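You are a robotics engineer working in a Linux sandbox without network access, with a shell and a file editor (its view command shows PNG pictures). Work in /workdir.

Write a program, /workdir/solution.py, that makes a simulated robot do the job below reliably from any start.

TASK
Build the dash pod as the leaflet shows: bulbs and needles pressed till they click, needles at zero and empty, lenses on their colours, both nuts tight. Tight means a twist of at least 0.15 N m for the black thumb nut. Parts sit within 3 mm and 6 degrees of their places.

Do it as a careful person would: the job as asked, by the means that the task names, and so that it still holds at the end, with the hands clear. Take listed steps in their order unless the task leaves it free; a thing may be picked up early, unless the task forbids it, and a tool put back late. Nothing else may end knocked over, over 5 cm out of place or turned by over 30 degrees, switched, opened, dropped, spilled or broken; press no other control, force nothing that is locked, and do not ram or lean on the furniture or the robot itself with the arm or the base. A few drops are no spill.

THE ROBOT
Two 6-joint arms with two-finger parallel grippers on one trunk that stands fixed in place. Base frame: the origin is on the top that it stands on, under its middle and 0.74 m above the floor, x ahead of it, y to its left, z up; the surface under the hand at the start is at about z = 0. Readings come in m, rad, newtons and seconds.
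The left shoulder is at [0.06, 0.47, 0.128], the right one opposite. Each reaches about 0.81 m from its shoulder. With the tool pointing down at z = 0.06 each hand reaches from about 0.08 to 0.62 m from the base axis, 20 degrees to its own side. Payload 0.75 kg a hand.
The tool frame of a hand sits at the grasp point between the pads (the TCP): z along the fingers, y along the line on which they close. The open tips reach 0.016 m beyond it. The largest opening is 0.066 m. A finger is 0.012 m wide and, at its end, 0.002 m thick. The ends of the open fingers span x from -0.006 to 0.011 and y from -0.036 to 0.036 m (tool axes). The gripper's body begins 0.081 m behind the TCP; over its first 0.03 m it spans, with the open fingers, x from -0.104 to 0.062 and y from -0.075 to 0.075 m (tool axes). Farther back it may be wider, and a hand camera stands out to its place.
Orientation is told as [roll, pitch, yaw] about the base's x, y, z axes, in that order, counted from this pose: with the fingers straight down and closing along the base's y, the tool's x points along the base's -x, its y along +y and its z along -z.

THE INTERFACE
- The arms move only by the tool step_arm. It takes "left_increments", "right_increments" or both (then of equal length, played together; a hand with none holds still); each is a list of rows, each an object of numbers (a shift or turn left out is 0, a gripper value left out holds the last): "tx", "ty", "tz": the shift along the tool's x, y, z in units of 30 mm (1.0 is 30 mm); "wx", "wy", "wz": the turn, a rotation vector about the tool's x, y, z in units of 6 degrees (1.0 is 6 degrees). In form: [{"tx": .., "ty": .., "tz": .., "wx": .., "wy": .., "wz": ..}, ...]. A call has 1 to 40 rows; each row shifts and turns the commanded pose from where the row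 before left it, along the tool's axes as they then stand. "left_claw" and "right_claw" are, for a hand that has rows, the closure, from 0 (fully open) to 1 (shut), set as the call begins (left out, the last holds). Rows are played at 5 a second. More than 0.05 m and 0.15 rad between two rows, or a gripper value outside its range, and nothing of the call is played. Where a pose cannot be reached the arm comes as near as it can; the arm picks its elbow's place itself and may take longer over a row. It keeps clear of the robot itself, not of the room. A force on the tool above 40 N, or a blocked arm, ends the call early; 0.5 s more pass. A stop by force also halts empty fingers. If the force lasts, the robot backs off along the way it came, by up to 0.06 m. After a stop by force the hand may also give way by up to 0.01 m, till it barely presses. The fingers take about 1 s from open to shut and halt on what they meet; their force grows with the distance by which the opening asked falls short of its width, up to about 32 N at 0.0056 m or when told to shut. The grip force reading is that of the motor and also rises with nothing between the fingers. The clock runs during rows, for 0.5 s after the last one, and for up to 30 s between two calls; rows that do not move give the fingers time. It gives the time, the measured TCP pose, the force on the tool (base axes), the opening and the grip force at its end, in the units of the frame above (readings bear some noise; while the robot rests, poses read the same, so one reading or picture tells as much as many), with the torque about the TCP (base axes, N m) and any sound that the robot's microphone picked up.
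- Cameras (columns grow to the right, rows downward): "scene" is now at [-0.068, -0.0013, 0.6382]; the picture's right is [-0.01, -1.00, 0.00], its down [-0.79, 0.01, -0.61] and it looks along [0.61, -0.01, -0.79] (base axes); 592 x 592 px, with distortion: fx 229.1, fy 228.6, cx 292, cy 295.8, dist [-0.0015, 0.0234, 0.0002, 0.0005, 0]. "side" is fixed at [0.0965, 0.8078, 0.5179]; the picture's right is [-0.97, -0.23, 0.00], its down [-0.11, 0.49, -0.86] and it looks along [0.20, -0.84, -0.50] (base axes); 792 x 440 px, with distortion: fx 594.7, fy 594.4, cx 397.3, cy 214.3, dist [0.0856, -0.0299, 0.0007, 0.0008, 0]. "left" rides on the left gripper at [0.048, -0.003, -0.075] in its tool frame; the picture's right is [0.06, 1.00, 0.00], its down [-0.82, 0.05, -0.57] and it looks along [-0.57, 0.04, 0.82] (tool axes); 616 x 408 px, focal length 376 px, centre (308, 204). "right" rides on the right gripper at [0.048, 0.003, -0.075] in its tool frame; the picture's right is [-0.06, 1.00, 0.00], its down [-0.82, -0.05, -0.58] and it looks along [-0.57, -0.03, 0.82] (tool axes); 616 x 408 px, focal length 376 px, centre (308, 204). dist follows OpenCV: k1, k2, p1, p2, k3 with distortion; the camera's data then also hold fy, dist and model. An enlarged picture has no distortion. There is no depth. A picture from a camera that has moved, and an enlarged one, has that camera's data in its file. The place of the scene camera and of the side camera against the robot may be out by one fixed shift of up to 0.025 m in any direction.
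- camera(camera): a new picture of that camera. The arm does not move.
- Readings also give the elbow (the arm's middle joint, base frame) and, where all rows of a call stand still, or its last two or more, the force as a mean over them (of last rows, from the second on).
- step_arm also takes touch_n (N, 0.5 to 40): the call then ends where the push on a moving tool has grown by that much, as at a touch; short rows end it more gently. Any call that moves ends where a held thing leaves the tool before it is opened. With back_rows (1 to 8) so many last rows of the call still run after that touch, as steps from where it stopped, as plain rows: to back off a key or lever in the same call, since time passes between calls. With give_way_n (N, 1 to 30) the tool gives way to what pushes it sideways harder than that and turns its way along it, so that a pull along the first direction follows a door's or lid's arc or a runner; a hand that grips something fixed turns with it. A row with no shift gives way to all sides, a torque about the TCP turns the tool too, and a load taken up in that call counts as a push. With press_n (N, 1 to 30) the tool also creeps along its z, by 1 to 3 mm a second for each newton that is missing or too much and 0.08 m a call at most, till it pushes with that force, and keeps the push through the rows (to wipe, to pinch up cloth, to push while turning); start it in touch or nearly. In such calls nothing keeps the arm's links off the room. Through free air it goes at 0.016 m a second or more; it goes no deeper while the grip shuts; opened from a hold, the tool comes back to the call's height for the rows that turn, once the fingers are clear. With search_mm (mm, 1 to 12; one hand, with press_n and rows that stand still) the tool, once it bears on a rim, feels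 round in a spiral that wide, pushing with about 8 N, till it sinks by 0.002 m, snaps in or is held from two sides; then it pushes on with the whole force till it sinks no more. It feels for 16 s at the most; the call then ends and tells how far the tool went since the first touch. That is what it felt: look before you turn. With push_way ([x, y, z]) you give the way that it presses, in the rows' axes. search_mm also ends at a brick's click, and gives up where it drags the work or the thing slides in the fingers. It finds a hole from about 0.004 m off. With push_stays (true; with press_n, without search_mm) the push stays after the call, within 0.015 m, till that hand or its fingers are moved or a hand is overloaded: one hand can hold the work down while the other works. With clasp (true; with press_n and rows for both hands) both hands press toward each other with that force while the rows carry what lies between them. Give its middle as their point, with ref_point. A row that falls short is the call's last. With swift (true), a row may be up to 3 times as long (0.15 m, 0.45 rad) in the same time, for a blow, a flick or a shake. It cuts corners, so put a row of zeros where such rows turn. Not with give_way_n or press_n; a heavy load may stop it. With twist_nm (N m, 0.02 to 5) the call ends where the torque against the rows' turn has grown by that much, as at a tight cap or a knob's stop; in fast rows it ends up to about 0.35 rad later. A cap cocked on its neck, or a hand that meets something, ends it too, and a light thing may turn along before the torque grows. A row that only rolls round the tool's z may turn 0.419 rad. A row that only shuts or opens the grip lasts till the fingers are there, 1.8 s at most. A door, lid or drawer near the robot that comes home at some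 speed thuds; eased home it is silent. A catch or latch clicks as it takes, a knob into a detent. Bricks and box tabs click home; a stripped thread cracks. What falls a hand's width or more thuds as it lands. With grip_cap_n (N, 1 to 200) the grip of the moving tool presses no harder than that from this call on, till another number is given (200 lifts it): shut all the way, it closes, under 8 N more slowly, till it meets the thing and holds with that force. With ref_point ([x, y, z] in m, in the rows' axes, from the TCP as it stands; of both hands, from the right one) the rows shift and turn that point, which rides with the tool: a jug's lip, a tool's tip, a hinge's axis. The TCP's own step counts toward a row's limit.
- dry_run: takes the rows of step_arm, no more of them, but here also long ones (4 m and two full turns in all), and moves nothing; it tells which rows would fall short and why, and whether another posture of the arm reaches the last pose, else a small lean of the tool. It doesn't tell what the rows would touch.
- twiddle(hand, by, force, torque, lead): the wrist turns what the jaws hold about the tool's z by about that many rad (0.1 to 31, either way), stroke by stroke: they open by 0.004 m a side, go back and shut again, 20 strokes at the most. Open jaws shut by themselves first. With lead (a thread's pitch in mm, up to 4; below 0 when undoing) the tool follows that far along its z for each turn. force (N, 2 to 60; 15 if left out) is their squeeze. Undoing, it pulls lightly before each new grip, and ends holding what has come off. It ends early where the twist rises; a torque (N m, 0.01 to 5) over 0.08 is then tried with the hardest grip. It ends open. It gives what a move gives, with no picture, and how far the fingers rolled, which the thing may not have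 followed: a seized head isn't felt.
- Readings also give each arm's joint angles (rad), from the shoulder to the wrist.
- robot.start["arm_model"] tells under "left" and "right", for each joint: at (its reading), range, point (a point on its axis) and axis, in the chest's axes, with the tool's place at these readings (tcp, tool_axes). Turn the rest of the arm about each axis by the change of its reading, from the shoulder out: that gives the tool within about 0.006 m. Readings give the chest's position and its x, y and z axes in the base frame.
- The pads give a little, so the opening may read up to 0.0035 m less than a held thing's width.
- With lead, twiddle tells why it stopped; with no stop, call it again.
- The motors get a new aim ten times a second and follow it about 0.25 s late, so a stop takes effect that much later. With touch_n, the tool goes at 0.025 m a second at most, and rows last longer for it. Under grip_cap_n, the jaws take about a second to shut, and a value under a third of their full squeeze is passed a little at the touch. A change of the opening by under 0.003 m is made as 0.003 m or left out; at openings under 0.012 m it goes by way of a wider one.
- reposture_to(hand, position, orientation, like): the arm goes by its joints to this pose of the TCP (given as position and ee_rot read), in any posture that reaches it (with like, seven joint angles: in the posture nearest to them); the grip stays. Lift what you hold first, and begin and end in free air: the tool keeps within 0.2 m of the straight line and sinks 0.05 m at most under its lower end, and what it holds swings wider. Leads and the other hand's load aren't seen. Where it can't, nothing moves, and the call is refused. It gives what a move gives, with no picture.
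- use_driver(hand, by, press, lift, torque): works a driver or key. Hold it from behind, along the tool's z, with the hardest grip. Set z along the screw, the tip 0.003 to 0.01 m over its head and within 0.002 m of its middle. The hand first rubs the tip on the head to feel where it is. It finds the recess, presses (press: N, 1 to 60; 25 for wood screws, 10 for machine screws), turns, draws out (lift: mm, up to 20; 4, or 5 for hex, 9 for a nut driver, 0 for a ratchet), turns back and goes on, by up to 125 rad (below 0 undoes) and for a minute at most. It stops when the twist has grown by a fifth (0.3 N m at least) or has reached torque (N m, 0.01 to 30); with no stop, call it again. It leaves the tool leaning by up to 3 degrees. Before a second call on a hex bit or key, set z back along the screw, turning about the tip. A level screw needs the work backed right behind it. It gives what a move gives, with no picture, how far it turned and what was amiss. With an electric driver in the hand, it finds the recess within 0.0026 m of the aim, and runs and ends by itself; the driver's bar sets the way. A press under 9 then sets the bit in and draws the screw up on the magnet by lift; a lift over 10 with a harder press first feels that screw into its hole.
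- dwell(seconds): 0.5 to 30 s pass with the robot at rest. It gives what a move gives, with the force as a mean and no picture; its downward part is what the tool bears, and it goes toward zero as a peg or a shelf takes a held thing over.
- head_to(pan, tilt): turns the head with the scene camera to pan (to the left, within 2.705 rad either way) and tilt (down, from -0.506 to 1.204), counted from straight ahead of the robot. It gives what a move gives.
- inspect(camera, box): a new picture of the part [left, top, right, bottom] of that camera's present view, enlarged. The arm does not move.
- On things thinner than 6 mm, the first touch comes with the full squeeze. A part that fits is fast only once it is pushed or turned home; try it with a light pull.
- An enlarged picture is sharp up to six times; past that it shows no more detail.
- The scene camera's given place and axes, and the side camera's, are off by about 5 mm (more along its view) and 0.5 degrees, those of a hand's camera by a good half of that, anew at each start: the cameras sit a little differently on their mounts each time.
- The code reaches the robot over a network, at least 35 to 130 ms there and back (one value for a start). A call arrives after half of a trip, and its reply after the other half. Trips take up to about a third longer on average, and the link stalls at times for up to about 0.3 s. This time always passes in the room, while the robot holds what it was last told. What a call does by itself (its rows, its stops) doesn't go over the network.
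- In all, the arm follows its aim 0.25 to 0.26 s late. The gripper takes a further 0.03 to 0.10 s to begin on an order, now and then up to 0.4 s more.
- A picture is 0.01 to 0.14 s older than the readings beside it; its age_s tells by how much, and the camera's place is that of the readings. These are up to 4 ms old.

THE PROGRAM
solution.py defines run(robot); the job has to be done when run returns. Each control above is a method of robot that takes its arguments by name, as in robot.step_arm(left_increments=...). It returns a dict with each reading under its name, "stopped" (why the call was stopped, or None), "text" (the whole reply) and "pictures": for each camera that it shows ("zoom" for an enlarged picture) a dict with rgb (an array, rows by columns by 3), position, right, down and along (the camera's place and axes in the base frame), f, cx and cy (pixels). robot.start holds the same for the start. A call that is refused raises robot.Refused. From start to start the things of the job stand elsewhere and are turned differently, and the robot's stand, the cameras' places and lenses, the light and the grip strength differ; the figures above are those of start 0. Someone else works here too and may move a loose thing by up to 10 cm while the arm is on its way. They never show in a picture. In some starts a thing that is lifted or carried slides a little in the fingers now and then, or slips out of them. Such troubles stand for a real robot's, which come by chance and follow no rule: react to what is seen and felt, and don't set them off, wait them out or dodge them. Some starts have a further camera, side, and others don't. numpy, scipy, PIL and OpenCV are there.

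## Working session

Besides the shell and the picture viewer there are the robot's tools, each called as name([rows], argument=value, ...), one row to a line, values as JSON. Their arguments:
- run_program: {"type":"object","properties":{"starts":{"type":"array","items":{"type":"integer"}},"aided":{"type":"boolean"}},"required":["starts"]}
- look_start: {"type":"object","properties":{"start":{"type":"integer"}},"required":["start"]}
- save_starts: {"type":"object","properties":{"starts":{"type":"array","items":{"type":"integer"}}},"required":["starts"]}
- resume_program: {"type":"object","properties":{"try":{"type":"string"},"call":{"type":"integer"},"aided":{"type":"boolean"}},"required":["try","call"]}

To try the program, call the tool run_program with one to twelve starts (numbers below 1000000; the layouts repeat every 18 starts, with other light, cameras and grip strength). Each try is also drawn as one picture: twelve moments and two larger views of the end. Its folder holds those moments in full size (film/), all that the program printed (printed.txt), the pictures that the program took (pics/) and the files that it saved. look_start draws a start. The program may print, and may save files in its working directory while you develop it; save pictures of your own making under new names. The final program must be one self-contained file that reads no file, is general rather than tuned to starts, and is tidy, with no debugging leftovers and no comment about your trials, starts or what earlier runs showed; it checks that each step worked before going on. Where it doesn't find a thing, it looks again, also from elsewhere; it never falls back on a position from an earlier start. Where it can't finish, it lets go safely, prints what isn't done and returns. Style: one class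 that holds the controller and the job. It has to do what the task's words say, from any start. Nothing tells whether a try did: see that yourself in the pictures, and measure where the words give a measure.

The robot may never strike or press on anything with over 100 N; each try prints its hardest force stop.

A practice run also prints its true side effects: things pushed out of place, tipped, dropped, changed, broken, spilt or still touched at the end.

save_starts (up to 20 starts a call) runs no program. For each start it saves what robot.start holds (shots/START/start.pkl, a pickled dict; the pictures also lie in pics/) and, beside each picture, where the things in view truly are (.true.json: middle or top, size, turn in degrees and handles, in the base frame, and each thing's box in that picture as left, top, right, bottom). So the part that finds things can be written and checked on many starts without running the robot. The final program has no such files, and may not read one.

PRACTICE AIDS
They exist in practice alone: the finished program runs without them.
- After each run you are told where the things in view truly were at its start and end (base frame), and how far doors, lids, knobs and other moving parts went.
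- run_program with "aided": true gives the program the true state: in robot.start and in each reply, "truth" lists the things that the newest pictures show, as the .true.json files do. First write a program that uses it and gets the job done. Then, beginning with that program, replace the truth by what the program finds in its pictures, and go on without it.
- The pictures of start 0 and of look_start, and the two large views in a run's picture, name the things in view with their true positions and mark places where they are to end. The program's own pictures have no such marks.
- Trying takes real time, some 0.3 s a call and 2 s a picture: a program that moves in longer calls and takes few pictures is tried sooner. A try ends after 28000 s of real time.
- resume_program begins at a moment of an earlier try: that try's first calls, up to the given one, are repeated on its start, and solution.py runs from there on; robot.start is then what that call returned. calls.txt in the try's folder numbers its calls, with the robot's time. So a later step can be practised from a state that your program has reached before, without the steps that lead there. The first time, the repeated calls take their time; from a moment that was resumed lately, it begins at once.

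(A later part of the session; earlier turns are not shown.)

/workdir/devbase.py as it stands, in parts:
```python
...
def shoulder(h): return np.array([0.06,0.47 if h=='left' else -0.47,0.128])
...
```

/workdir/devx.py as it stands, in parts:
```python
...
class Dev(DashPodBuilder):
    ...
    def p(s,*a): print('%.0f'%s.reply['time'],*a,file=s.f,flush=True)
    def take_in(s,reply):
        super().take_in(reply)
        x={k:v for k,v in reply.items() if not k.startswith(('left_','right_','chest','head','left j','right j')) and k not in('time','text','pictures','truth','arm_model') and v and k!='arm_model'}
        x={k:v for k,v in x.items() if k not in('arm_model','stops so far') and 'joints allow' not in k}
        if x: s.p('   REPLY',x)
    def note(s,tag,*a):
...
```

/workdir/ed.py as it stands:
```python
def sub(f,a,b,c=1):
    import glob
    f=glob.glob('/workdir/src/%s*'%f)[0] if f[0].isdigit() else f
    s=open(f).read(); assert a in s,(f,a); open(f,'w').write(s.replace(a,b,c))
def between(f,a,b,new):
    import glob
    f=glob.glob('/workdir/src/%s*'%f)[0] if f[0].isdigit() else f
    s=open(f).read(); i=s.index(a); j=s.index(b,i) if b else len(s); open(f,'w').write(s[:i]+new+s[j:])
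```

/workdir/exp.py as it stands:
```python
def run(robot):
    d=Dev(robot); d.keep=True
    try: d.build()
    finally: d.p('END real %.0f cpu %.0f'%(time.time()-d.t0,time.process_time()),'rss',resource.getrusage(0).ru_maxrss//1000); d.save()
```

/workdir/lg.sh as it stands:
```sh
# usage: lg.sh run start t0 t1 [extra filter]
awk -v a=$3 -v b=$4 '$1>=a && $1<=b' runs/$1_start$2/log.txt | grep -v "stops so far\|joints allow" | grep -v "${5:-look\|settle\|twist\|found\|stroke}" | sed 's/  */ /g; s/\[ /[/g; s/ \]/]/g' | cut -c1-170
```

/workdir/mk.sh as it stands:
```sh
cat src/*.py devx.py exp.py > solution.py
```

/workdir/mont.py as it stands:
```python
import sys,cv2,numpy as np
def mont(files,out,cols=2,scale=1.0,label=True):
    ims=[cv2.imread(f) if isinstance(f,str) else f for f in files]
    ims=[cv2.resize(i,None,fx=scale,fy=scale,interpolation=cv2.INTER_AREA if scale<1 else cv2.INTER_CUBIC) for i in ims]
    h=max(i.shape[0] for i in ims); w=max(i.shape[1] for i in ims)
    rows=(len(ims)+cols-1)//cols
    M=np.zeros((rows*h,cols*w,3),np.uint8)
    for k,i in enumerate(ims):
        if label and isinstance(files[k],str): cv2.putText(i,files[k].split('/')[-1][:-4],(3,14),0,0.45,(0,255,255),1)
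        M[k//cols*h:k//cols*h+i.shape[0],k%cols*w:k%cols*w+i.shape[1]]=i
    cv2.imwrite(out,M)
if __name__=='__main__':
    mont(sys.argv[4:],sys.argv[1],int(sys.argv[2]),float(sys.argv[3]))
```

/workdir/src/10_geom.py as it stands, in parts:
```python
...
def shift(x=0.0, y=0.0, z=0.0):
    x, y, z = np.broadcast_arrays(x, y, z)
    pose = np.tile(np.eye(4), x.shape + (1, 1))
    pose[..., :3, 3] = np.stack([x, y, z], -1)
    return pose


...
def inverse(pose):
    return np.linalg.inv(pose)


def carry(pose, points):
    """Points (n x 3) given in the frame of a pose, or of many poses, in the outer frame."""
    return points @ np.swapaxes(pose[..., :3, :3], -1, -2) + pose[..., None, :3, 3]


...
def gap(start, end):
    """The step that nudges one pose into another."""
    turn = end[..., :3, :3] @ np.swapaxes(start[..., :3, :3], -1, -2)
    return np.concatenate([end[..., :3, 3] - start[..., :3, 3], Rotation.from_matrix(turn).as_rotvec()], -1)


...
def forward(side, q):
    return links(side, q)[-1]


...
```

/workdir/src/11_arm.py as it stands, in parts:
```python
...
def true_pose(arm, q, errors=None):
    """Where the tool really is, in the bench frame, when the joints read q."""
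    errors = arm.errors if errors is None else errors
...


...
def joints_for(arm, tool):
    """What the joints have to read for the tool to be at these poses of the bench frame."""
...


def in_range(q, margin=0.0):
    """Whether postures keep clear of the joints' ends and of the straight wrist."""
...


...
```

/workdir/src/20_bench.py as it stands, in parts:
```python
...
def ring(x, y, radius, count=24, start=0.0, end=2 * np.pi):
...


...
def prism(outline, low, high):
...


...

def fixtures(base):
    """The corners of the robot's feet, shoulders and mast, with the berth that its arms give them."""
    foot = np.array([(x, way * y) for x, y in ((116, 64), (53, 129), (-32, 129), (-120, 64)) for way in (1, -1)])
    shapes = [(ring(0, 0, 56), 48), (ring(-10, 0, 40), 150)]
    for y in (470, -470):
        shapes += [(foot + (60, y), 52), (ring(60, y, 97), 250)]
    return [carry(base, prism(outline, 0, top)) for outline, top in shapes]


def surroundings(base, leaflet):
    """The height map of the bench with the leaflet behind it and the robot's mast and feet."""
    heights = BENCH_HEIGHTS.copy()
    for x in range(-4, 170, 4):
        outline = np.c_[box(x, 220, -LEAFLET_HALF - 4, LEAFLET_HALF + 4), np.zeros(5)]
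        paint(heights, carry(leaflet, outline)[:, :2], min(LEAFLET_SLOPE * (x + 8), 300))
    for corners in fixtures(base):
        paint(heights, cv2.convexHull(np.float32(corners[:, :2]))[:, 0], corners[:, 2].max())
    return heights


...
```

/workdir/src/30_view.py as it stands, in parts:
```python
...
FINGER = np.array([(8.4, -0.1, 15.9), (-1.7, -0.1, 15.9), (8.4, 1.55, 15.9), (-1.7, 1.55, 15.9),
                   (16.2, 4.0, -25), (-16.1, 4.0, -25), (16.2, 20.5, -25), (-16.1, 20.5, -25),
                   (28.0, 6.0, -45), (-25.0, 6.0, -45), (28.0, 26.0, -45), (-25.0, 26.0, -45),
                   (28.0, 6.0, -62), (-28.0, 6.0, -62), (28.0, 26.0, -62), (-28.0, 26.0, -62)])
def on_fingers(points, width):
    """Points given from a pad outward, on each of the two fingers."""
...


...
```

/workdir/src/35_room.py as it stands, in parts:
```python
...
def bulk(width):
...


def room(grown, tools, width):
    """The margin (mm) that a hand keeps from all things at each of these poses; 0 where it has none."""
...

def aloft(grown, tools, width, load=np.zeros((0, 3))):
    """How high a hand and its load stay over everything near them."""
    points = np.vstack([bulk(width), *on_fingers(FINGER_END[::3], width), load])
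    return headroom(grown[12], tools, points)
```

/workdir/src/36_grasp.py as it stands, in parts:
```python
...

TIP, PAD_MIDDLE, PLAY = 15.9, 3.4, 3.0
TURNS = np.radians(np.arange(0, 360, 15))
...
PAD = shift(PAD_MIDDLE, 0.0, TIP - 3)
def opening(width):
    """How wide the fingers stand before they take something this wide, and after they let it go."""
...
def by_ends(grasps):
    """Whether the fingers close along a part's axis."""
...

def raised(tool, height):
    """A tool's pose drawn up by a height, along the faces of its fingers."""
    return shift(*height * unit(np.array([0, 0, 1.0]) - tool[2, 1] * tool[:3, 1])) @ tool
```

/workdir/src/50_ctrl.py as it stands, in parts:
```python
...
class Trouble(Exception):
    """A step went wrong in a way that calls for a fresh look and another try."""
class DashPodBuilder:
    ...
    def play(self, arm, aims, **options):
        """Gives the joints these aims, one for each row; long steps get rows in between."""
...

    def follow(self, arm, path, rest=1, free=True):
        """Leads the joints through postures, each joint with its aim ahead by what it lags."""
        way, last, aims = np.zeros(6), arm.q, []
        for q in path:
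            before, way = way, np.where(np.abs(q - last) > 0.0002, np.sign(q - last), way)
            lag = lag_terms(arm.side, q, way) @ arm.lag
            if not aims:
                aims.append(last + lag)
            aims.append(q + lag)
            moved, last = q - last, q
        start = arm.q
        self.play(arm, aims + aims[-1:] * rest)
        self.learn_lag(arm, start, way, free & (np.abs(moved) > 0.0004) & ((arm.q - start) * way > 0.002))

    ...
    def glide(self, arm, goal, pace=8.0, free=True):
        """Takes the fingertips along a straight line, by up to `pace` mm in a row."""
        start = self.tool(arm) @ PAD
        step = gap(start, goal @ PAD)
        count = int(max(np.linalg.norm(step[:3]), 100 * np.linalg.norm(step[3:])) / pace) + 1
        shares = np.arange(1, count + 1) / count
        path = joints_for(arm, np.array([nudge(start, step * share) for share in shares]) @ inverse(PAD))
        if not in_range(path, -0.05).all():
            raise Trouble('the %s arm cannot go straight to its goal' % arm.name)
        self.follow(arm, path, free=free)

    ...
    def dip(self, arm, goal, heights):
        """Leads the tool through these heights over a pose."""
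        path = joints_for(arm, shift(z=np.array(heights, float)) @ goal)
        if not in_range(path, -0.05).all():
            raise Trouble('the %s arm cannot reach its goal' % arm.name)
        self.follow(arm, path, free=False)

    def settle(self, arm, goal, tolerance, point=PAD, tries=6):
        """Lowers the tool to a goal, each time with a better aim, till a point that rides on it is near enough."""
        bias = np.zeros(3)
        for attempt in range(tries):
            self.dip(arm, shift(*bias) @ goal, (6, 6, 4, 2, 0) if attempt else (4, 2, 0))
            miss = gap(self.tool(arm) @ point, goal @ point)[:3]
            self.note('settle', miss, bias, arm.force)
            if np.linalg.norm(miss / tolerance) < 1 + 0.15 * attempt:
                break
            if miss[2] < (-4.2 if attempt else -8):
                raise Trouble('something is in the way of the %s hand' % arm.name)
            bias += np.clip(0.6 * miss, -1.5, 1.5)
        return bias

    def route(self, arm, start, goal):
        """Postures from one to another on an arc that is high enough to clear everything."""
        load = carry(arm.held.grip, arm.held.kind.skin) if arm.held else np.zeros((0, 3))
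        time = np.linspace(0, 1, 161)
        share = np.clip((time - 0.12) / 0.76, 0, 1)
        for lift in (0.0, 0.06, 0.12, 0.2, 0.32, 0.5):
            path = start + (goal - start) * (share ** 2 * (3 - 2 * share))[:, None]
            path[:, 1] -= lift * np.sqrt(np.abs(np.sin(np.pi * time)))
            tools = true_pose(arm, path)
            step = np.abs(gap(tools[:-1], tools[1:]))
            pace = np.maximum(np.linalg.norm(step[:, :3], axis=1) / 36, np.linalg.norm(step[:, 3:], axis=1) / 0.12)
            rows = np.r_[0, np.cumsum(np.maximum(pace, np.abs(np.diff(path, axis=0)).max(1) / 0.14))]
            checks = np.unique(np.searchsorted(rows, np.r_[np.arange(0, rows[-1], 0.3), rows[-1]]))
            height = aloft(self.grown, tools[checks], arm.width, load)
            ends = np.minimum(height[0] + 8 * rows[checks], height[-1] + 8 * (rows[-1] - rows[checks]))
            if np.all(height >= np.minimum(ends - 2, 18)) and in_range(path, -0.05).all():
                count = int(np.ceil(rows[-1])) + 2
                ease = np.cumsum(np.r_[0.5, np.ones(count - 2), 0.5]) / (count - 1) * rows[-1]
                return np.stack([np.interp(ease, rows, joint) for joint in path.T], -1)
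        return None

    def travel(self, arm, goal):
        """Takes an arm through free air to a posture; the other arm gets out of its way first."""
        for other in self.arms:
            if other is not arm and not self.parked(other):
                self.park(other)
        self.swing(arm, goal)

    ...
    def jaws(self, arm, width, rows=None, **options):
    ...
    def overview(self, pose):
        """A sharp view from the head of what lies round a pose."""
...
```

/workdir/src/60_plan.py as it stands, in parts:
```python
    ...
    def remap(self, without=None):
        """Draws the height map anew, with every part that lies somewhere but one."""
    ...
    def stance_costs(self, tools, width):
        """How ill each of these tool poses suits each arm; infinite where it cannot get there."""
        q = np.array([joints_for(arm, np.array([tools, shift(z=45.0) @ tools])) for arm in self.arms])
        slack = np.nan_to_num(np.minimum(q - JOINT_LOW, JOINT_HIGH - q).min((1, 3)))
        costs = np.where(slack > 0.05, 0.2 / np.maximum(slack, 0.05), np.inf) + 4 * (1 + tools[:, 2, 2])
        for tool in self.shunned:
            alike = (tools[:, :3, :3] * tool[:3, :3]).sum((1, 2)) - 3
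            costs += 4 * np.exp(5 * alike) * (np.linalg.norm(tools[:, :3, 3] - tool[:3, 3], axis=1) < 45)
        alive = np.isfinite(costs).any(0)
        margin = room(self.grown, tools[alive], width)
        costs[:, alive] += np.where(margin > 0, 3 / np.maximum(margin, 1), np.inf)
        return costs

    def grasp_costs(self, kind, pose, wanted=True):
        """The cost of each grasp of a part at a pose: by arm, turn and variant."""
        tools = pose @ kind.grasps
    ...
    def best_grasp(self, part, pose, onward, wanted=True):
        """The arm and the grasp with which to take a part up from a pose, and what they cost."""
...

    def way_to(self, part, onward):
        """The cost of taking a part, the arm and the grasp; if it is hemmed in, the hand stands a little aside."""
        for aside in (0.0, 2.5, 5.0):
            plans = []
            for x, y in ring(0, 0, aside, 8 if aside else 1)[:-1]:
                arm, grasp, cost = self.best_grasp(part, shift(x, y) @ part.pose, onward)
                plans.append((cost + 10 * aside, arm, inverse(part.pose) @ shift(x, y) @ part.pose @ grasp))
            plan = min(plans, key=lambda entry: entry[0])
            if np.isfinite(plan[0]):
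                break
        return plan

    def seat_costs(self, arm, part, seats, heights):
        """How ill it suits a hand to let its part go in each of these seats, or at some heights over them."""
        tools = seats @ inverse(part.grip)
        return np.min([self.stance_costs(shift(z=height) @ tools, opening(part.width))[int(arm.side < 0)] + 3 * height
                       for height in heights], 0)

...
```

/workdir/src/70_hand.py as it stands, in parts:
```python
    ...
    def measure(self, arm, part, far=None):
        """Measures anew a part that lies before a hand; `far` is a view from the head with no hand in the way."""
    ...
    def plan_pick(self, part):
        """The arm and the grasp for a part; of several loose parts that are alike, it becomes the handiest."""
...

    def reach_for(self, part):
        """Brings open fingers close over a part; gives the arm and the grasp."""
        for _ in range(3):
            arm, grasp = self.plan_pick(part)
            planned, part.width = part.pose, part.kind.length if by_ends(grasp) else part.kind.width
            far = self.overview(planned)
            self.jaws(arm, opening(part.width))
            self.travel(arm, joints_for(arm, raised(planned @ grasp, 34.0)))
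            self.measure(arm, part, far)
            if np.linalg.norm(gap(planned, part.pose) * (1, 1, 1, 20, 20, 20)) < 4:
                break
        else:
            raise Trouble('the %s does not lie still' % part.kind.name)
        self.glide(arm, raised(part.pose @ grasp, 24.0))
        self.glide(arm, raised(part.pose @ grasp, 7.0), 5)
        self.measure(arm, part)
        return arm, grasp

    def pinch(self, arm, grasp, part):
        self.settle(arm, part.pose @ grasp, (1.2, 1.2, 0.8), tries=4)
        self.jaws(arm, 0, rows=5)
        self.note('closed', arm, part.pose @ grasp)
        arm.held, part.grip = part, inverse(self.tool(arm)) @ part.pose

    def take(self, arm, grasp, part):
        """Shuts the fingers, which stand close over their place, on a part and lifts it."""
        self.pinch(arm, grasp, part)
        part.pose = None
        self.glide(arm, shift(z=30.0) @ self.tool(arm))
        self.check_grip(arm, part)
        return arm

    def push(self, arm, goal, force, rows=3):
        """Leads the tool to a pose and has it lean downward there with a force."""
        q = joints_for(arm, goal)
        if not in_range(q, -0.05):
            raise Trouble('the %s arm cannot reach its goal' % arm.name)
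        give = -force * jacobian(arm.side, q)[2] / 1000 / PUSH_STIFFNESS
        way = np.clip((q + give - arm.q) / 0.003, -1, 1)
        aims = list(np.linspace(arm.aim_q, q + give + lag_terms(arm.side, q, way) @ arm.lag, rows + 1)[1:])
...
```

```bash
cd /workdir && sh lg.sh 031 65 100 200 | head -24; echo; sh lg.sh 031 64 150 400 "look\|found" | grep -v "no free\|=====" | head -70
```

```text
111 grasp bulb left lean -45 cost 5.7 
120 TROUBLE the left arm has no free way
120 ===== bulb
120 grasp bulb left lean -45 cost 5.7 
130 TROUBLE the left arm has no free way
130 ===== bulb
130 grasp bulb left lean 52 cost 6.3 
140 TROUBLE the left arm has no free way
140 ===== bulb
140 grasp bulb left lean -45 cost 7.1 
149 TROUBLE the left arm has no free way
149 ===== bulb
149 grasp bulb left lean 45 cost 6.3 
158 TROUBLE the left arm has no free way
158 ===== bulb
158 grasp bulb left lean 38 cost 6.5 
168 TROUBLE the left arm has no free way
168 ===== bulb
168 grasp bulb left lean -52 cost 5.9 
177 TROUBLE the left arm has no free way
177 ===== bulb
177 grasp bulb left lean 52 cost 6.8 
187 TROUBLE the left arm has no free way
187 ===== bulb

150 settle [0.2 0.82 0.99] [0. 0. 0.] [-6.4 7. 1.3]
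152 settle [-0.42 0.11 0.85] [0.12 0.49 0.59] [0.7 -2.3 1.7]
154 peck [-0.76 0.5 -6. -0.01 0.32 0.34] [0.12 0.49 0.59] [0. 0. 0.] [1.2 -1.6 4.5]
155 grip #22 bulb s0.75 l0.80 c0.56 [43, 42] moved [-0.1 -0. 0. 0.6 -0.7 -0.] at [-27.5 -50.4 35.3] err [-0.6 -0.6 0.5] tilt 1/1 yaw 45/60.0
158 peck [-0.52 0.4 -5.55 0.06 0.06 0.15] [-0.34 0.79 -0.21] [0. 0. 0.] [0.7 -1.2 4.9]
160 grip #23 bulb s0.70 l0.71 c0.55 [45, 41] moved [-0.1 -0. -0. 0.2 -0.3 -0.] at [-27.6 -49.1 33.9] err [0.3 -0.4 0.1] tilt 1/1 yaw 45/60.0
162 peck [0.1 -0.31 -2.39 -0.19 0.01 0.09] [-0.65 1.03 -1.01] [0. 0. 0.] [-3.8 2.9 1.3]
165 pushed 3 [0.15 0.03 1.28 0.07 -0.25 -0.14] w 10.3 F [1. -2. 8.3]
166 pushed 7 [0.13 -0.01 1.1 0.16 -0.23 -0.12] w 10.3 F [-8.2 9.7 12.]
168 pushed 11 [0.15 0.09 0.97 0.12 -0.35 -0.21] w 10.3 F [4. -3.9 19.4]
180 seat #24 bulb s0.76 l0.75 c0.79 [113, 100] moved [0.2 -0.3 1.5 0.3 -0.4 0.2] at [-26.8 -51.3 28.5] err [0.2 -0.3 0.7] tilt 0/0 yaw 0/59.0
195 settle [-0.46 -0.5 -1.32] [0. 0. 0.] [-0.9 1. 3.2]
197 settle [0.44 -0.22 -0.39] [-0.28 -0.3 -0.79] [-0.1 0.7 3.2]
200 press 6 [0.57 1.35 1.38 0.2 -0.21 -0.05] [0.3 0. 11.2]
201 press 11 [0.56 1.2 1.24 0.19 -0.13 -0.08] [-2.7 -4. 15.4]
203 REPLY {'heard': 'snap'}
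203 press 16 [0.16 1.07 0.24 0.13 -0.11 -0.06] [0.8 2.2 21.]
214 seat #25 bulb s0.74 l0.77 c0.74 [106, 98] moved [-0. -0. 0.1 0. -0.3 -0.] at [-27. -51. 27.1] err [-0. -0. 0.3] tilt 0/0 yaw -0/59.0
214 DONE bulb [-0.01 -0.01 0.13 0.04 -0.25 -0.] real 223 cpu 17
214 grasp bulb right lean 52 cost 9.4 
223 refit #26 bulb s0.78 l0.78 c0.88 [162, 125] moved [0.2 -0. -0.3 -0.1 -0. -0.3] at [-125.8 147. 17.6] err [0.5 -0.1 -0.3] tilt 90/90 yaw 101/6.0
227 refit #27 bulb s0.71 l0.74 c0.67 [75, 116] moved [-0. 0.1 -0.2 -0.2 -0. -0.2] at [-125.8 147.2 17.4] err [0.5 0. -0.5] tilt 90/90 yaw 98/6.0
229 settle [-1.96 0.15 -4.5] [0. 0. 0.] [0.5 -5.6 12.3]
231 settle [-2.24 0.03 -4.47] [-1.17 0.09 -1.5] [0.4 -8.6 13.8]
231 TROUBLE something is in the way of the right hand
242 grasp bulb right lean 38 cost 13.0 
258 refit #43 bulb s0.81 l0.84 c0.86 [162, 102] moved [0.1 -0. -0.3 -0.2 -0. 0.1] at [-125.9 147. 17.7] err [0.4 -0.2 -0.3] tilt 90/90 yaw 100/6.0
262 refit #44 bulb s0.67 l0.71 c0.37 [77, 101] moved [0. 0.1 -0.2 -0.3 -0. -0.] at [-125.8 147.1 17.4] err [0.5 -0. -0.4] tilt 89/90 yaw 98/6.0
264 settle [-2.27 -1.44 -7.58] [0. 0. 0.] [-4.8 -12.9 10.3]
266 settle [-2.15 -1.42 -7.49] [-1.36 -0.86 -1.5] [-2.9 -9.2 11.3]
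266 TROUBLE something is in the way of the right hand
277 grasp bulb right lean 38 cost 17.4 
293 refit #60 bulb s0.80 l0.81 c0.85 [162, 106] moved [0. -0. -0.1 0.1 -0. -0.2] at [-125.9 147. 17.8] err [-0.6 -1.2 -0.1] tilt 90/90 yaw 102/6.0
296 refit #61 bulb s0.70 l0.72 c0.40 [79, 101] moved [-0.1 0. -0.1 -0.2 -0. -0.2] at [-125.9 147. 17.7] err [-0.7 -1.1 -0.2] tilt 89/90 yaw 101/6.0
299 settle [-1.8 -1.05 -6.24] [0. 0. 0.] [-1.4 -7.9 9.3]
301 settle [0.91 0.4 0.4] [-1.08 -0.63 -1.5] [-1.1 -3.8 5.6]
302 closed [-0.85 -0.23 -0.4 -0.14 -0.01 0.02] w 10.3 F [-1.96 -4. 6.11]
304 grip #62 bulb s0.72 l1.00 c0.57 [74, 41] moved [-0. 0.1 -0.1 -0. -0. 0.] at [-127.2 145.2 41.6] err [0.3 -0.9 -0.] tilt 88/88 yaw 133/13.0
312 grip #63 bulb s0.80 l0.72 c0.73 [56, 39] moved [-0.1 0.1 -0.2 -0.9 -0.3 0.] at [4.7 -15.7 58.4] err [-0.2 -0.6 0.6] tilt 1/0 yaw -75/-92.0
314 grip #64 bulb s0.70 l0.62 c0.75 [57, 39] moved [-0. 0.1 -0.2 -0.2 -0.1 -0.] at [5. -15.7 43.8] err [-0. -0.7 -0.] tilt 0/1 yaw -75/-91.0
316 settle [1.04 -0.58 -1.03] [0. 0. 0.] [0.4 -0.9 3.3]
318 settle [0.55 -0.17 -0.73] [0.62 -0.35 -0.62] [0.3 0.5 3.2]
320 peck [-0.19 -0.26 -5.36 -0.25 -0.1 0.] [0.62 -0.35 -0.62] [0. 0. 0.] [-1. -2.3 6.3]
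322 grip #65 bulb s0.71 l0.65 c0.71 [55, 39] moved [0. -0.1 0.1 -0.4 -0. 0.] at [6.4 -16.5 41.2] err [-0.6 -0.5 0.4] tilt 0/1 yaw -75/-92.0
325 peck [-0.78 -0.3 -5.34 -0.38 -0.24 -0.11] [0.51 -0.5 -0.62] [0. 0. 0.] [-1.1 -2.1 6.4]
326 grip #66 bulb s0.67 l0.59 c0.74 [57, 39] moved [-0. 0. -0. -0.2 -0. -0.] at [6.3 -16. 41.6] err [0.3 -0.1 -0.2] tilt 1/2 yaw -75/-92.0
329 peck [-0.42 0.24 -2.89 0.07 -0.01 -0.12] [0.04 -0.68 -0.62] [0. 0. 0.] [0.3 0.4 3.6]
331 pushed 3 [0.07 0.09 1.33 0.15 0.05 0.06] w 10.3 F [-0.8 -2.4 6.8]
333 pushed 7 [0.02 0.3 1.15 0.45 0.49 -0.22] w 10.3 F [0.8 -1.8 13.3]
334 pushed 11 [0.06 0.4 1.17 0.41 0.84 -0.66] w 10.3 F [-3.7 -3.2 15.7]
344 seat #67 bulb s0.69 l0.68 c0.75 [108, 101] moved [-0. 0.2 1.3 -1.1 0.1 0.4] at [5.9 -17. 28.4] err [-0. -0.8 0.5] tilt 1/0 yaw 0/-92.0
358 settle [-1.45 0.43 0.44] [0. 0. 0.] [-3.3 -4.4 0.3]
360 settle [0.88 -0.32 0.18] [-0.87 0.26 0.26] [1.5 3. 2.6]
362 settle [0.61 -0.67 -1.92] [-0.34 0.06 0.37] [0.5 0.9 3.3]
364 settle [-0.66 0.95 -1.19] [0.02 -0.34 -0.78] [0.7 -0.2 3.]
366 settle [0.62 -1.27 -0.19] [-0.37 0.23 -1.5] [-0.2 1.5 2.8]
369 press 6 [0.06 0.05 1.41 -0.02 -0.11 -0.02] [3.3 5.1 15.2]
371 press 11 [0.28 -0.35 1.4 -0.04 -0.07 -0.1] [0.6 1. 18.3]
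372 press 16 [0.24 -0.4 1.33 -0.02 -0.08 -0.1] [-2.6 -3.3 20.9]
374 REPLY {'heard': 'snap'}
374 press 21 [0.32 -0.64 0.3 -0.03 0.04 -0.17] [-0.8 -0.5 26.2]
385 seat #68 bulb s0.78 l0.73 c0.79 [105, 103] moved [0.1 0. 0.1 -0.1 0.1 0.] at [6. -17. 27.1] err [0.1 -1. 0.3] tilt 0/0 yaw 0/-92.0
385 DONE bulb [0.07 0.04 0.11 -0.09 0.15 0.02] real 443 cpu 37
385 grasp bulb left lean -90 cost 43.7 
387 grasp bulb left lean -90 cost 43.6 
395 grasp bulb left lean 70 cost 43.3 
```

```bash
cd /workdir && sh lg.sh 031 57 300 480 "look\|found" | head -50
```

```text
301 refit #50 bulb s0.53 l0.56 c0.45 [115, 208] moved [-0.2 -0. -0.1 -0. 0.7 0.2] at [-106. 336.4 18.] err [0.2 -0.8 0.] tilt 90/90 yaw -138/-86.0
304 settle [1.84 1.48 0.07] [0. 0. 0.] [-0.7 -0.2 3.2]
306 settle [0.39 0.54 0.42] [1.1 0.89 0.04] [0.7 0.2 3.5]
308 closed [-0.42 -0.42 -0.51 -0.46 -0.01 0.25] w 10.2 F [0.54 0.08 3.53]
309 grip #51 bulb s0.72 l0.74 c0.41 [49, 133] moved [0.2 0.1 -0.1 -0. -0. -0.1] at [-107.4 333.8 46.4] err [0.8 -0.3 0.5] tilt 90/90 yaw 121/-87.0
309 station [56.11 241.23 17.85] [0.24 0.97 0.] True
321 tumble lean -52 cost 5.7
325 refit #52 bulb s0.53 l0.53 c0.60 [143, 155] moved [0.2 0.3 -0.6 0.6 0.5 0.5] at [56.4 240.4 17.7] err [0.3 0.2 -0.3] tilt 90/90 yaw 6/-14.0
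328 settle [2.09 2.03 -0.61] [0. 0. 0.] [1. 0.2 2.4]
330 settle [0.05 0.75 -0.18] [1.26 1.22 -0.37] [-0.6 -0.2 3.1]
332 closed [-0.09 -0.89 0.1 -0.61 0.1 -0.07] w 10.2 F [0.23 0.03 2.37]
334 grip #53 bulb s0.61 l0.60 c0.72 [91, 95] moved [-0.1 -0.2 0.1 0.4 -0.1 -0.] at [54.3 238.1 48.8] err [1.2 -0. -0.3] tilt 91/91 yaw 33/-11.0
340 grip #54 bulb s0.48 l0.48 c-0.28 [0, 95] moved [0. 0.1 -0. 0.1 0.3 -0.] at [-25.7 -17.4 59.4] err [0.3 -0.3 0.6] tilt 0/0 yaw -180/-165.0
343 grip #55 bulb s0.64 l0.64 c-0.17 [0, 95] moved [-0.4 0.2 -0.1 0.4 3.3 -0.8] at [-25.9 -16.7 43.4] err [-0.2 0.3 -0.4] tilt 3/0 yaw 179/-165.0
345 settle [-1.57 -0.53 1.32] [0. 0. 0.] [-0.3 -1.3 2.5]
347 settle [-0.47 0.17 -0.45] [-0.94 -0.32 0.79] [-0.1 -1. 3.1]
349 peck [0.12 0.15 -5.62 -0.1 0.28 0.12] [-0.94 -0.32 0.79] [0. 0. 0.] [-3.4 5.6 7.7]
350 grip #56 bulb s0.53 l0.53 c-0.33 [0, 94] moved [0. 0.1 0. 0.1 -1.1 0.] at [-27.6 -16.6 39.] err [0.1 -0.6 0.2] tilt 1/3 yaw -180/-164.0
353 peck [0.28 0.04 -2.47 0.07 0.01 -0.37] [-0.87 -0.23 0.79] [0. 0. 0.] [-1. -1.6 3.3]
355 pushed 3 [-0.33 -0.49 1.27 -0.03 -0.31 0.12] w 10.2 F [-3. -0.9 10.8]
357 pushed 7 [-0.32 -0.49 1.18 0.51 -0.41 -0.51] w 10.2 F [-2.4 2.9 15.9]
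358 pushed 11 [-0.33 -0.54 1.2 0.12 -0.32 -0.29] w 10.2 F [-4. 1.4 19.4]
369 seat #57 bulb s0.70 l0.71 c0.59 [110, 107] moved [0.1 -0.1 1.5 0. 1.3 1.1] at [-27.2 -17.1 28.5] err [0.1 -0.1 0.7] tilt 1/0 yaw 1/-161.0
380 settle [-0.29 1.56 -0.54] [0. 0. 0.] [0.8 -1.8 2.8]
381 settle [-0.02 -0.59 0.9] [-0.18 0.94 -0.33] [-1.3 1.2 3.2]
384 press 6 [1.23 -0.02 1.03 -0.08 -0.02 0.19] [-2.6 4.3 12.2]
386 REPLY {'heard': 'snap'}
386 press 11 [1.72 -0.19 0.02 0.01 -0.01 0.31] [0.9 -1.4 19.9]
394 seat #58 bulb s0.68 l0.70 c0.59 [105, 96] moved [0. -0. 0.1 -0.2 0.1 0.] at [-27. -17.1 27.1] err [0. -0. 0.3] tilt 0/0 yaw 0/-161.0
394 DONE bulb [0. -0.02 0.07 -0.18 0.09 0.] real 424 cpu 40
394 ===== bulb
394 grasp bulb left lean 0 cost 83.7 ENDS
404 refit #59 bulb s0.79 l0.74 c0.83 [211, 177] moved [0.1 0.1 -0.2 -0. -0. -0.6] at [-118.1 172.5 17.7] err [-0.1 -0.3 -0.2] tilt 89/90 yaw -87/-175.0
408 refit #60 bulb s0.78 l0.76 c0.72 [82, 170] moved [0. -0.1 -0. -0.5 -0. 0.2] at [-118.1 172.5 17.7] err [-0.1 -0.4 -0.2] tilt 90/90 yaw -89/-175.0
410 settle [-0.84 -0.86 0.29] [0. 0. 0.] [-0.6 -1.1 4.4]
412 settle [0.03 0.24 1.11] [-0.5 -0.52 0.18] [-0.8 1. 1.8]
414 settle [0.44 -0.31 -1.11] [-0.49 -0.37 0.84] [1.4 -1. 3.1]
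416 settle [0.32 0.72 -0.16] [-0.22 -0.56 0.17] [0. -1.4 2.4]
418 closed [-0.43 -0.74 -0.22 -0.12 -0.11 -0.48] w 23.0 F [1.17 -2.35 7.98]
420 grip #61 bulb s0.80 l0.80 c0.78 [23, 102] moved [0. 0. -0.2 -0.1 -0.1 0.2] at [-117.1 172. 48.8] err [-0. 0.2 -0.3] tilt 90/90 yaw 148/-176.0
420 station [-78.7 96.71 17.87] [-0.97 -0.22 -0.] False
435 grasp bulb left lean -45 cost -94.4 
441 refit #62 bulb s0.85 l0.85 c0.88 [50, 154] moved [-0. 0.4 0.1 -0.1 0.2 -0.1] at [-78.2 98.4 17.4] err [-0.1 -0.3 -0.6] tilt 90/90 yaw -174/-77.0
444 refit #63 bulb s0.77 l0.77 c0.81 [0, 152] moved [0.1 0.1 0.1 -0.1 0.1 -0.1] at [-78.1 98.4 17.5] err [-0. -0.3 -0.5] tilt 90/90 yaw 69/-77.0
446 settle [-1.55 -0.53 -0.75] [0. 0. 0.] [0.1 -1.9 3.5]
448 settle [-1.39 -0.45 0.14] [-0.93 -0.32 -0.45] [-0.2 -0.4 3.1]
450 settle [-0.93 0.56 -0.56] [-1.76 -0.59 -0.37] [1. 0.3 4.]
452 closed [0.84 -0.67 0.38 -0.11 -0.33 0.16] w 10.2 F [0.01 -1.3 3.62]
454 grip #64 bulb s0.73 l0.73 c0.86 [0, 94] moved [-0.1 -0.1 0.1 0.1 -0.5 -0.] at [-76.7 97.4 48.] err [0.4 -0.4 -0.1] tilt 91/90 yaw 161/-77.0
459 grip #65 bulb s0.63 l0.64 c0.53 [62, 92] moved [-0.3 -0.2 0. -0. -0. 0.] at [-25.5 18.5 56.7] err [-0.6 0.5 -0.1] tilt 0/0 yaw 30/-47.0
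```

```bash
cd /workdir && sh lg.sh 031 57 480 565 "look\|found" | grep -v "no free\|=====" | head -40; sh lg.sh 031 64 385 480 "look\|found" | head -12; ls runs/031_start64/pics | sed -n '195,215p' | tr '\n' ' '; grep -n "26[0-9]\.[0-9]\|229\.\|23[01]\." runs/031_start64/calls.txt | cut -c1-100 | head -20
```

```text
483 seat #67 bulb s0.76 l0.81 c0.84 [118, 110] moved [0.4 -0.1 1.7 0.7 -1.3 -0.1] at [-26.3 17.1 28.7] err [0.4 -0.1 0.9] tilt 1/0 yaw -0/-47.0
493 settle [-1.56 1.56 0.61] [0. 0. 0.] [1.1 -0.4 3.3]
495 settle [-0.78 0.26 0.04] [-0.93 0.93 0.37] [0.6 -0.8 3.8]
498 press 6 [0.16 -0.13 0.86 -0.16 -0.07 0.17] [0.1 -1.4 14.8]
499 press 11 [-0.19 0.18 0.77 -0.11 0.11 0.16] [-2.4 1.8 18.9]
501 REPLY {'heard': 'snap'}
501 press 16 [-0.5 0.27 0.07 -0.04 0.19 0.16] [2.1 -4.1 26.1]
509 seat #68 bulb s0.76 l0.72 c0.66 [106, 104] moved [0. -0.1 0.1 -0.2 0.2 -0.] at [-27. 16.9 27.1] err [0. -0.1 0.3] tilt 0/0 yaw -0/-47.0
509 DONE bulb [0.03 -0.07 0.15 -0.15 0.24 -0.03] real 539 cpu 46
509 grasp bulb left lean 0 cost 110.4 ENDS
519 refit #69 bulb s0.79 l0.81 c0.84 [215, 162] moved [0.2 0.2 -0.2 -0.1 -0. -0.6] at [-143.1 213.4 5.8] err [0.6 0.4 -0.1] tilt 89/90 yaw -64/-155.0
522 refit #70 bulb s0.83 l0.83 c0.86 [0, 170] moved [0.3 0. 0. -0.4 -0.3 0.] at [-142.8 213.4 5.9] err [0.9 0.4 -0.1] tilt 90/90 yaw -88/-155.0
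524 REPLY {'stopped': 'stopped in row 5 (left hand): the force on the tool passed its limit at 56 N (the readings are from after the stop); the commanded pose is now the 
524 TROUBLE the left arm was stopped: stopped in row 5 (left hand): the force on the tool passed its limit at 56 N (the readings are from after the stop); the commanded p
562 END real 582 cpu 48 rss 326
385 seat #68 bulb s0.78 l0.73 c0.79 [105, 103] moved [0.1 0. 0.1 -0.1 0.1 0.] at [6. -17. 27.1] err [0.1 -1. 0.3] tilt 0/0 yaw 0/-92.0
385 DONE bulb [0.07 0.04 0.11 -0.09 0.15 0.02] real 443 cpu 37
385 ===== bulb
385 grasp bulb left lean -90 cost 43.7 
387 TROUBLE the left arm has no free way
387 ===== bulb
387 grasp bulb left lean -90 cost 43.6 
395 TROUBLE the left arm has no free way
395 ===== bulb
395 grasp bulb left lean 70 cost 43.3 
403 TROUBLE the left arm has no free way
403 ===== bulb
248_right.json 248_right.png 250_right.json 250_right.png 264_right.json 264_right.png 266_zoom.json 266_zoom.png 267_zoom.json 267_zoom.png 270_zoom.json 270_zoom.png 271_zoom.json 271_zoom.png 272_zoom.json 272_zoom.png 273_zoom.json 273_zoom.png 274_zoom.json 274_zoom.png 275_zoom.json 131:131 229.2 s step_arm
132:132 231.2 s step_arm
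151:151 261.6 s step_arm
152:152 261.7 s inspect
153:153 261.8 s camera
154:154 263.8 s step_arm
155:155 265.8 s step_arm
156:156 267.3 s step_arm
```

```bash
cd /workdir && grep -n "52[0-9]\.[0-9] s" runs/031_start57/calls.txt | cut -c1-200; ls runs/031_start57/pics | tail -30 | tr '\n' ' '; ls runs/031_start57/film; grep "^52[0-9] " runs/031_start57/log.txt | cut -c1-420
```

```text
319:319 520.7 s step_arm
320:320 522.5 s step_arm
321:321 522.5 s inspect
322:322 522.6 s camera
323:323 524.5 s step_arm
324:324 526.0 s step_arm
325:325 529.0 s step_arm
318_left.json 318_left.png 321_zoom.json 321_zoom.png 322_left.json 322_left.png 324_zoom.json 324_zoom.png 325_left.json 325_left.png 335_left.json 335_left.png 337_zoom.json 337_zoom.png 341_left.json 341_left.png 343_left.json 343_left.png 352_left.json 352_left.png 354_zoom.json 354_zoom.png 355_zoom.json 355_zoom.png 359_left.json 359_left.png 362_zoom.json 362_zoom.png 363_left.json 363_left.png 00_0s.png
01_31s.png
02_55s.png
03_82s.png
04_108s.png
05_139s.png
06_179s.png
07_229s.png
08_292s.png
09_369s.png
10_459s.png
11_562s.png
522    look left share 1.00 [ 0.26 -0.39 -0.88 -0.28 -1.04 -2.83]
522 refit #70 bulb s0.83 l0.83 c0.86 [0, 170] moved [ 0.3  0.   0.  -0.4 -0.3  0. ] at [-142.8  213.4    5.9] err [ 0.9  0.4 -0.1] tilt 90/90 yaw -88/-155.0
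524    REPLY {'stopped': 'stopped in row 5 (left hand): the force on the tool passed its limit at 56 N (the readings are from after the stop); the commanded pose is now the measured one', 'stopped in row 5 (left hand)': 'the force on the tool passed its limit at 56 N (the readings are from after the stop); the commanded pose is now the measured one'}
524 TROUBLE the left arm was stopped: stopped in row 5 (left hand): the force on the tool passed its limit at 56 N (the readings are from after the stop); the commanded pose is now the measured one
529 TROUBLE the left arm has no free way
```

```bash
cd /workdir && cd runs/031_start57 && ls pics | sort -n | tail -6 | tr '\n' ' '; cd ../..; F=$(ls runs/031_start57/pics/*_left.png | sort -t/ -k4 -n | tail -2); Z=$(ls runs/031_start57/pics/*_zoom.png | sort -t/ -k4 -n | tail -1); python mont.py tmp/m.png 2 0.8 $F $Z runs/031_start57/film/11_562s.png
```

```text
359_left.json 359_left.png 362_zoom.json 362_zoom.png 363_left.json 363_left.png 
```

View /workdir/tmp/m.png

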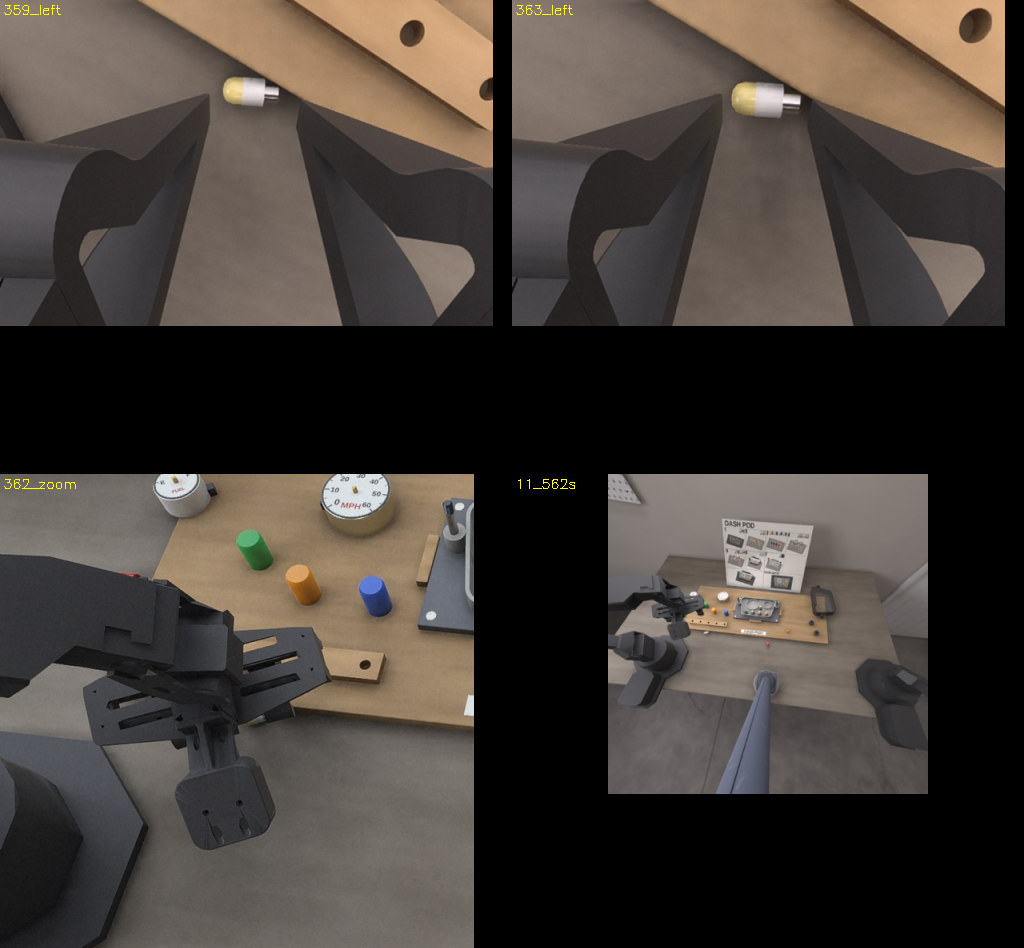

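```bash
cd /workdir && cat > t.py <<'E'
from ed import *
between('20','def fixtures(base)','def surroundings','''def fixtures(base):
    """The corners of the robot's feet, shoulders and mast, with the berth that its arms give them."""
    foot = np.array([(x, way * y) for x, y in ((116, 64), (53, 129), (-32, 129), (-120, 64)) for way in (1, -1)])
    shapes = [(ring(0, 0, 56), 48), (ring(-10, 0, 40), 150)]
    for y in (470, -470):
        shapes += [(foot + (60, y), 52), (ring(60, y, 70), 170)]
    return [carry(base, prism(outline, 0, top)) for outline, top in shapes]


''')
sub('35','''def aloft(''','''def berth(side, q, width):
    """How far a hand stays outside the space that the robot keeps free round its shoulder."""
    x, y, z = np.moveaxis(carry(forward(side, q).astype(np.float32), np.float32(bulk(width))), -1, 0)
    return np.maximum(np.hypot(x - 60, y - 470 * side) - 97, z - 250).min(-1)


def aloft(''')
sub('60','''        costs[:, alive] += np.where(margin > 0, 3 / np.maximum(margin, 1), np.inf)
''','''        costs[:, alive] += np.where(margin > 0, 3 / np.maximum(margin, 1), np.inf)
        for arm, postures, row in zip(self.arms, q, costs):
            near = np.isfinite(row) & (postures[0, :, 2] > 1.9)
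            row[near] += np.where(berth(arm.side, postures[0, near], width) > 7, 0, np.inf)
''')
between('50','    def route','    def travel','''    def route(self, arm, start, goal):
        """Postures from one to another on an arc that clears everything."""
        load = carry(arm.held.grip, arm.held.kind.skin) if arm.held else np.zeros((0, 3))
        time = np.linspace(0, 1, 161)[:, None]
        share = np.clip((time - 0.12) / 0.76, 0, 1)
        bulges = [(0, reach / 2 - lift, -reach, 0, reach / 2, 0) for reach in (0, 0.2, 0.4) for lift in (0, 0.06, 0.12, 0.2, 0.32, 0.5)]
        for bulge in np.vstack([bulges, self.dice.normal((0, -0.1, -0.3, 0, 0, 0), (0.15, 0.15, 0.25, 0.2, 0.2, 0.4), (150, 6))]):
            path = start + (goal - start) * share ** 2 * (3 - 2 * share) + bulge * np.sqrt(np.abs(np.sin(np.pi * time)))
            if not in_range(path, -0.05).all():
                continue
            tools = true_pose(arm, path)
            step = np.abs(gap(tools[:-1], tools[1:]))
            pace = np.maximum(np.linalg.norm(step[:, :3], axis=1) / 36, np.linalg.norm(step[:, 3:], axis=1) / 0.12)
            rows = np.r_[0, np.cumsum(np.maximum(pace, np.abs(np.diff(path, axis=0)).max(1) / 0.14))]
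            checks = np.unique(np.searchsorted(rows, np.r_[np.arange(0, rows[-1], 0.3), rows[-1]]))
            height, apart = aloft(self.grown, tools[checks], arm.width, load), berth(arm.side, path[checks], arm.width)
            ends = np.minimum(height[0] + 8 * rows[checks], height[-1] + 8 * (rows[-1] - rows[checks]))
            if np.all(height >= np.minimum(ends - 2, 18)) and apart.min() >= min(apart[0], apart[-1], 7) - 2:
                count = int(np.ceil(rows[-1])) + 2
                ease = np.cumsum(np.r_[0.5, np.ones(count - 2), 0.5]) / (count - 1) * rows[-1]
                return np.stack([np.interp(ease, rows, joint) for joint in path.T], -1)
        return None

''')
sub('50',"def follow(self, arm, path, rest=1, free=True):","def follow(self, arm, path, rest=1, free=True, **options):")
sub('50',"self.play(arm, aims + aims[-1:] * rest)\n        self.learn_lag","self.play(arm, aims + aims[-1:] * rest, **options)\n        self.learn_lag")
sub('50',"self.follow(arm, path, free=free)","self.follow(arm, path, free=free, touch_n=BUMP)")
sub('50',"self.follow(arm, path, free=False)","self.follow(arm, path, free=False, touch_n=BUMP)")
sub('36',"TIP, PAD_MIDDLE, PLAY = 15.9, 3.4, 3.0","TIP, PAD_MIDDLE, PLAY, BUMP = 15.9, 3.4, 3.0, 25.0")
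between('50','    def settle','    def route','''    def settle(self, arm, goal, tolerance, point=PAD, tries=6, bias=(0.0, 0.0)):
        """Lowers the tool to a goal, each time with a better aim, till a point that rides on it is near enough."""
        bias, heights = np.r_[bias[:2], 0.0], np.arange(max(gap(goal, self.tool(arm))[2] - 2, 4), 0.5, -2.5)
        for attempt in range(tries):
            self.dip(arm, shift(*bias) @ goal, [*heights, 0])
            miss = gap(self.tool(arm) @ point, goal @ point)[:3]
            self.note('settle', miss, bias, arm.force)
            if np.linalg.norm(miss / tolerance) < 1 + 0.15 * attempt:
                break
            if miss[2] < (-4.2 if attempt else -9):
                raise Trouble('something is in the way of the %s hand' % arm.name)
            bias += np.clip(0.6 * miss, -1.5, 1.5)
            heights = np.arange(6 + max(-miss[2] - 2, 0), 1, -2)
            heights = np.r_[heights[0], heights]
        return bias

''')
between('60','    def way_to','    def seat_costs','''    def way_to(self, part, onward):
        """The cost of taking a part, the arm and the grasp; if it is hemmed in, the hand may stand a little aside."""
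        plans = []
        for x, y in [(0.0, 0.0), *ring(0, 0, PLAY - 0.7, 8)[:-1]]:
            if not plans or plans[0][0] > 70:
                arm, grasp, cost = self.best_grasp(part, shift(x, y) @ part.pose, onward)
                plans.append((cost + 25 * bool(plans), arm, inverse(part.pose) @ shift(x, y) @ part.pose @ grasp))
        return min(plans, key=lambda plan: plan[0])

''')
between('70','    def reach_for','    def take','''    def reach_for(self, part):
        """Brings open fingers close over a part; gives the arm and the grasp."""
        for _ in range(3):
            arm, grasp = self.plan_pick(part)
            planned, part.width = part.pose, part.kind.length if by_ends(grasp) else part.kind.width
            far, height = self.overview(planned), over_top(part.kind, planned, grasp)
            self.jaws(arm, self.widest(part, planned @ grasp))
            self.travel(arm, joints_for(arm, raised(planned @ grasp, max(34.0, height + 18))))
            self.measure(arm, part, far)
            if np.linalg.norm(gap(planned, part.pose) * (1, 1, 1, 20, 20, 20)) < 4:
                break
        else:
            raise Trouble('the %s does not lie still' % part.kind.name)
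        self.glide(arm, raised(part.pose @ grasp, height + 16))
        self.glide(arm, raised(part.pose @ grasp, height), 5)
        self.measure(arm, part)
        return arm, grasp

    def widest(self, part, tool):
        """The widest opening for which there is room round a part."""
        self.remap(part)
        widths = np.minimum(opening(part.width) + np.array([6, 3, 0]), 66)
        width = next((width for width in widths if room(self.grown, tool[None], width)[0] > 2), widths[-1])
        self.remap()
        return width

    def pinch(self, arm, grasp, part):
        """Lowers the fingers round a part and shuts them; with little play, they are first lined up over it."""
        tool, bias = part.pose @ grasp, np.zeros(3)
        height = gap(tool, self.tool(arm))[2]
        miss = gap(self.tool(arm) @ PAD, raised(tool, height) @ PAD)[:2]
        if height > 5 and np.linalg.norm(miss) > max((arm.width - part.width) / 2 - 3, 0.8):
            bias = self.settle(arm, raised(tool, height), (0.8, 0.8, 4), tries=4, bias=0.6 * miss)
        self.settle(arm, tool, (1.2, 1.2, 0.8), tries=4, bias=bias)
        self.jaws(arm, 0, rows=5)
        self.note('closed', arm, tool)
        arm.held, part.grip = part, inverse(self.tool(arm)) @ part.pose

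''')
sub('36','''def raised(''','''def over_top(kind, pose, grasp):
    """How far a hand has to be drawn up from a grasp for its fingertips to be over the part."""
    skin = carry(pose, kind.skin)
    tips = carry(pose @ grasp, np.vstack(on_fingers(FINGER[:4], 0.0)))
    near = np.linalg.norm(skin[:, :2] - tips[:, :2].mean(0), axis=1) < kind.width / 2 + 8
    return max(skin[near, 2].max() + 2 - tips[:, 2].min(), 7.0)


def raised(''')
E
python t.py && sh mk.sh && grep -n "def raised" -A4 src/36*
```

```text
81:def raised(tool, height):
82-    """A tool's pose drawn up by a height, along the faces of its fingers."""
83-    return shift(*height * unit(np.array([0, 0, 1.0]) - tool[2, 1] * tool[:3, 1])) @ tool
84-
85-
```

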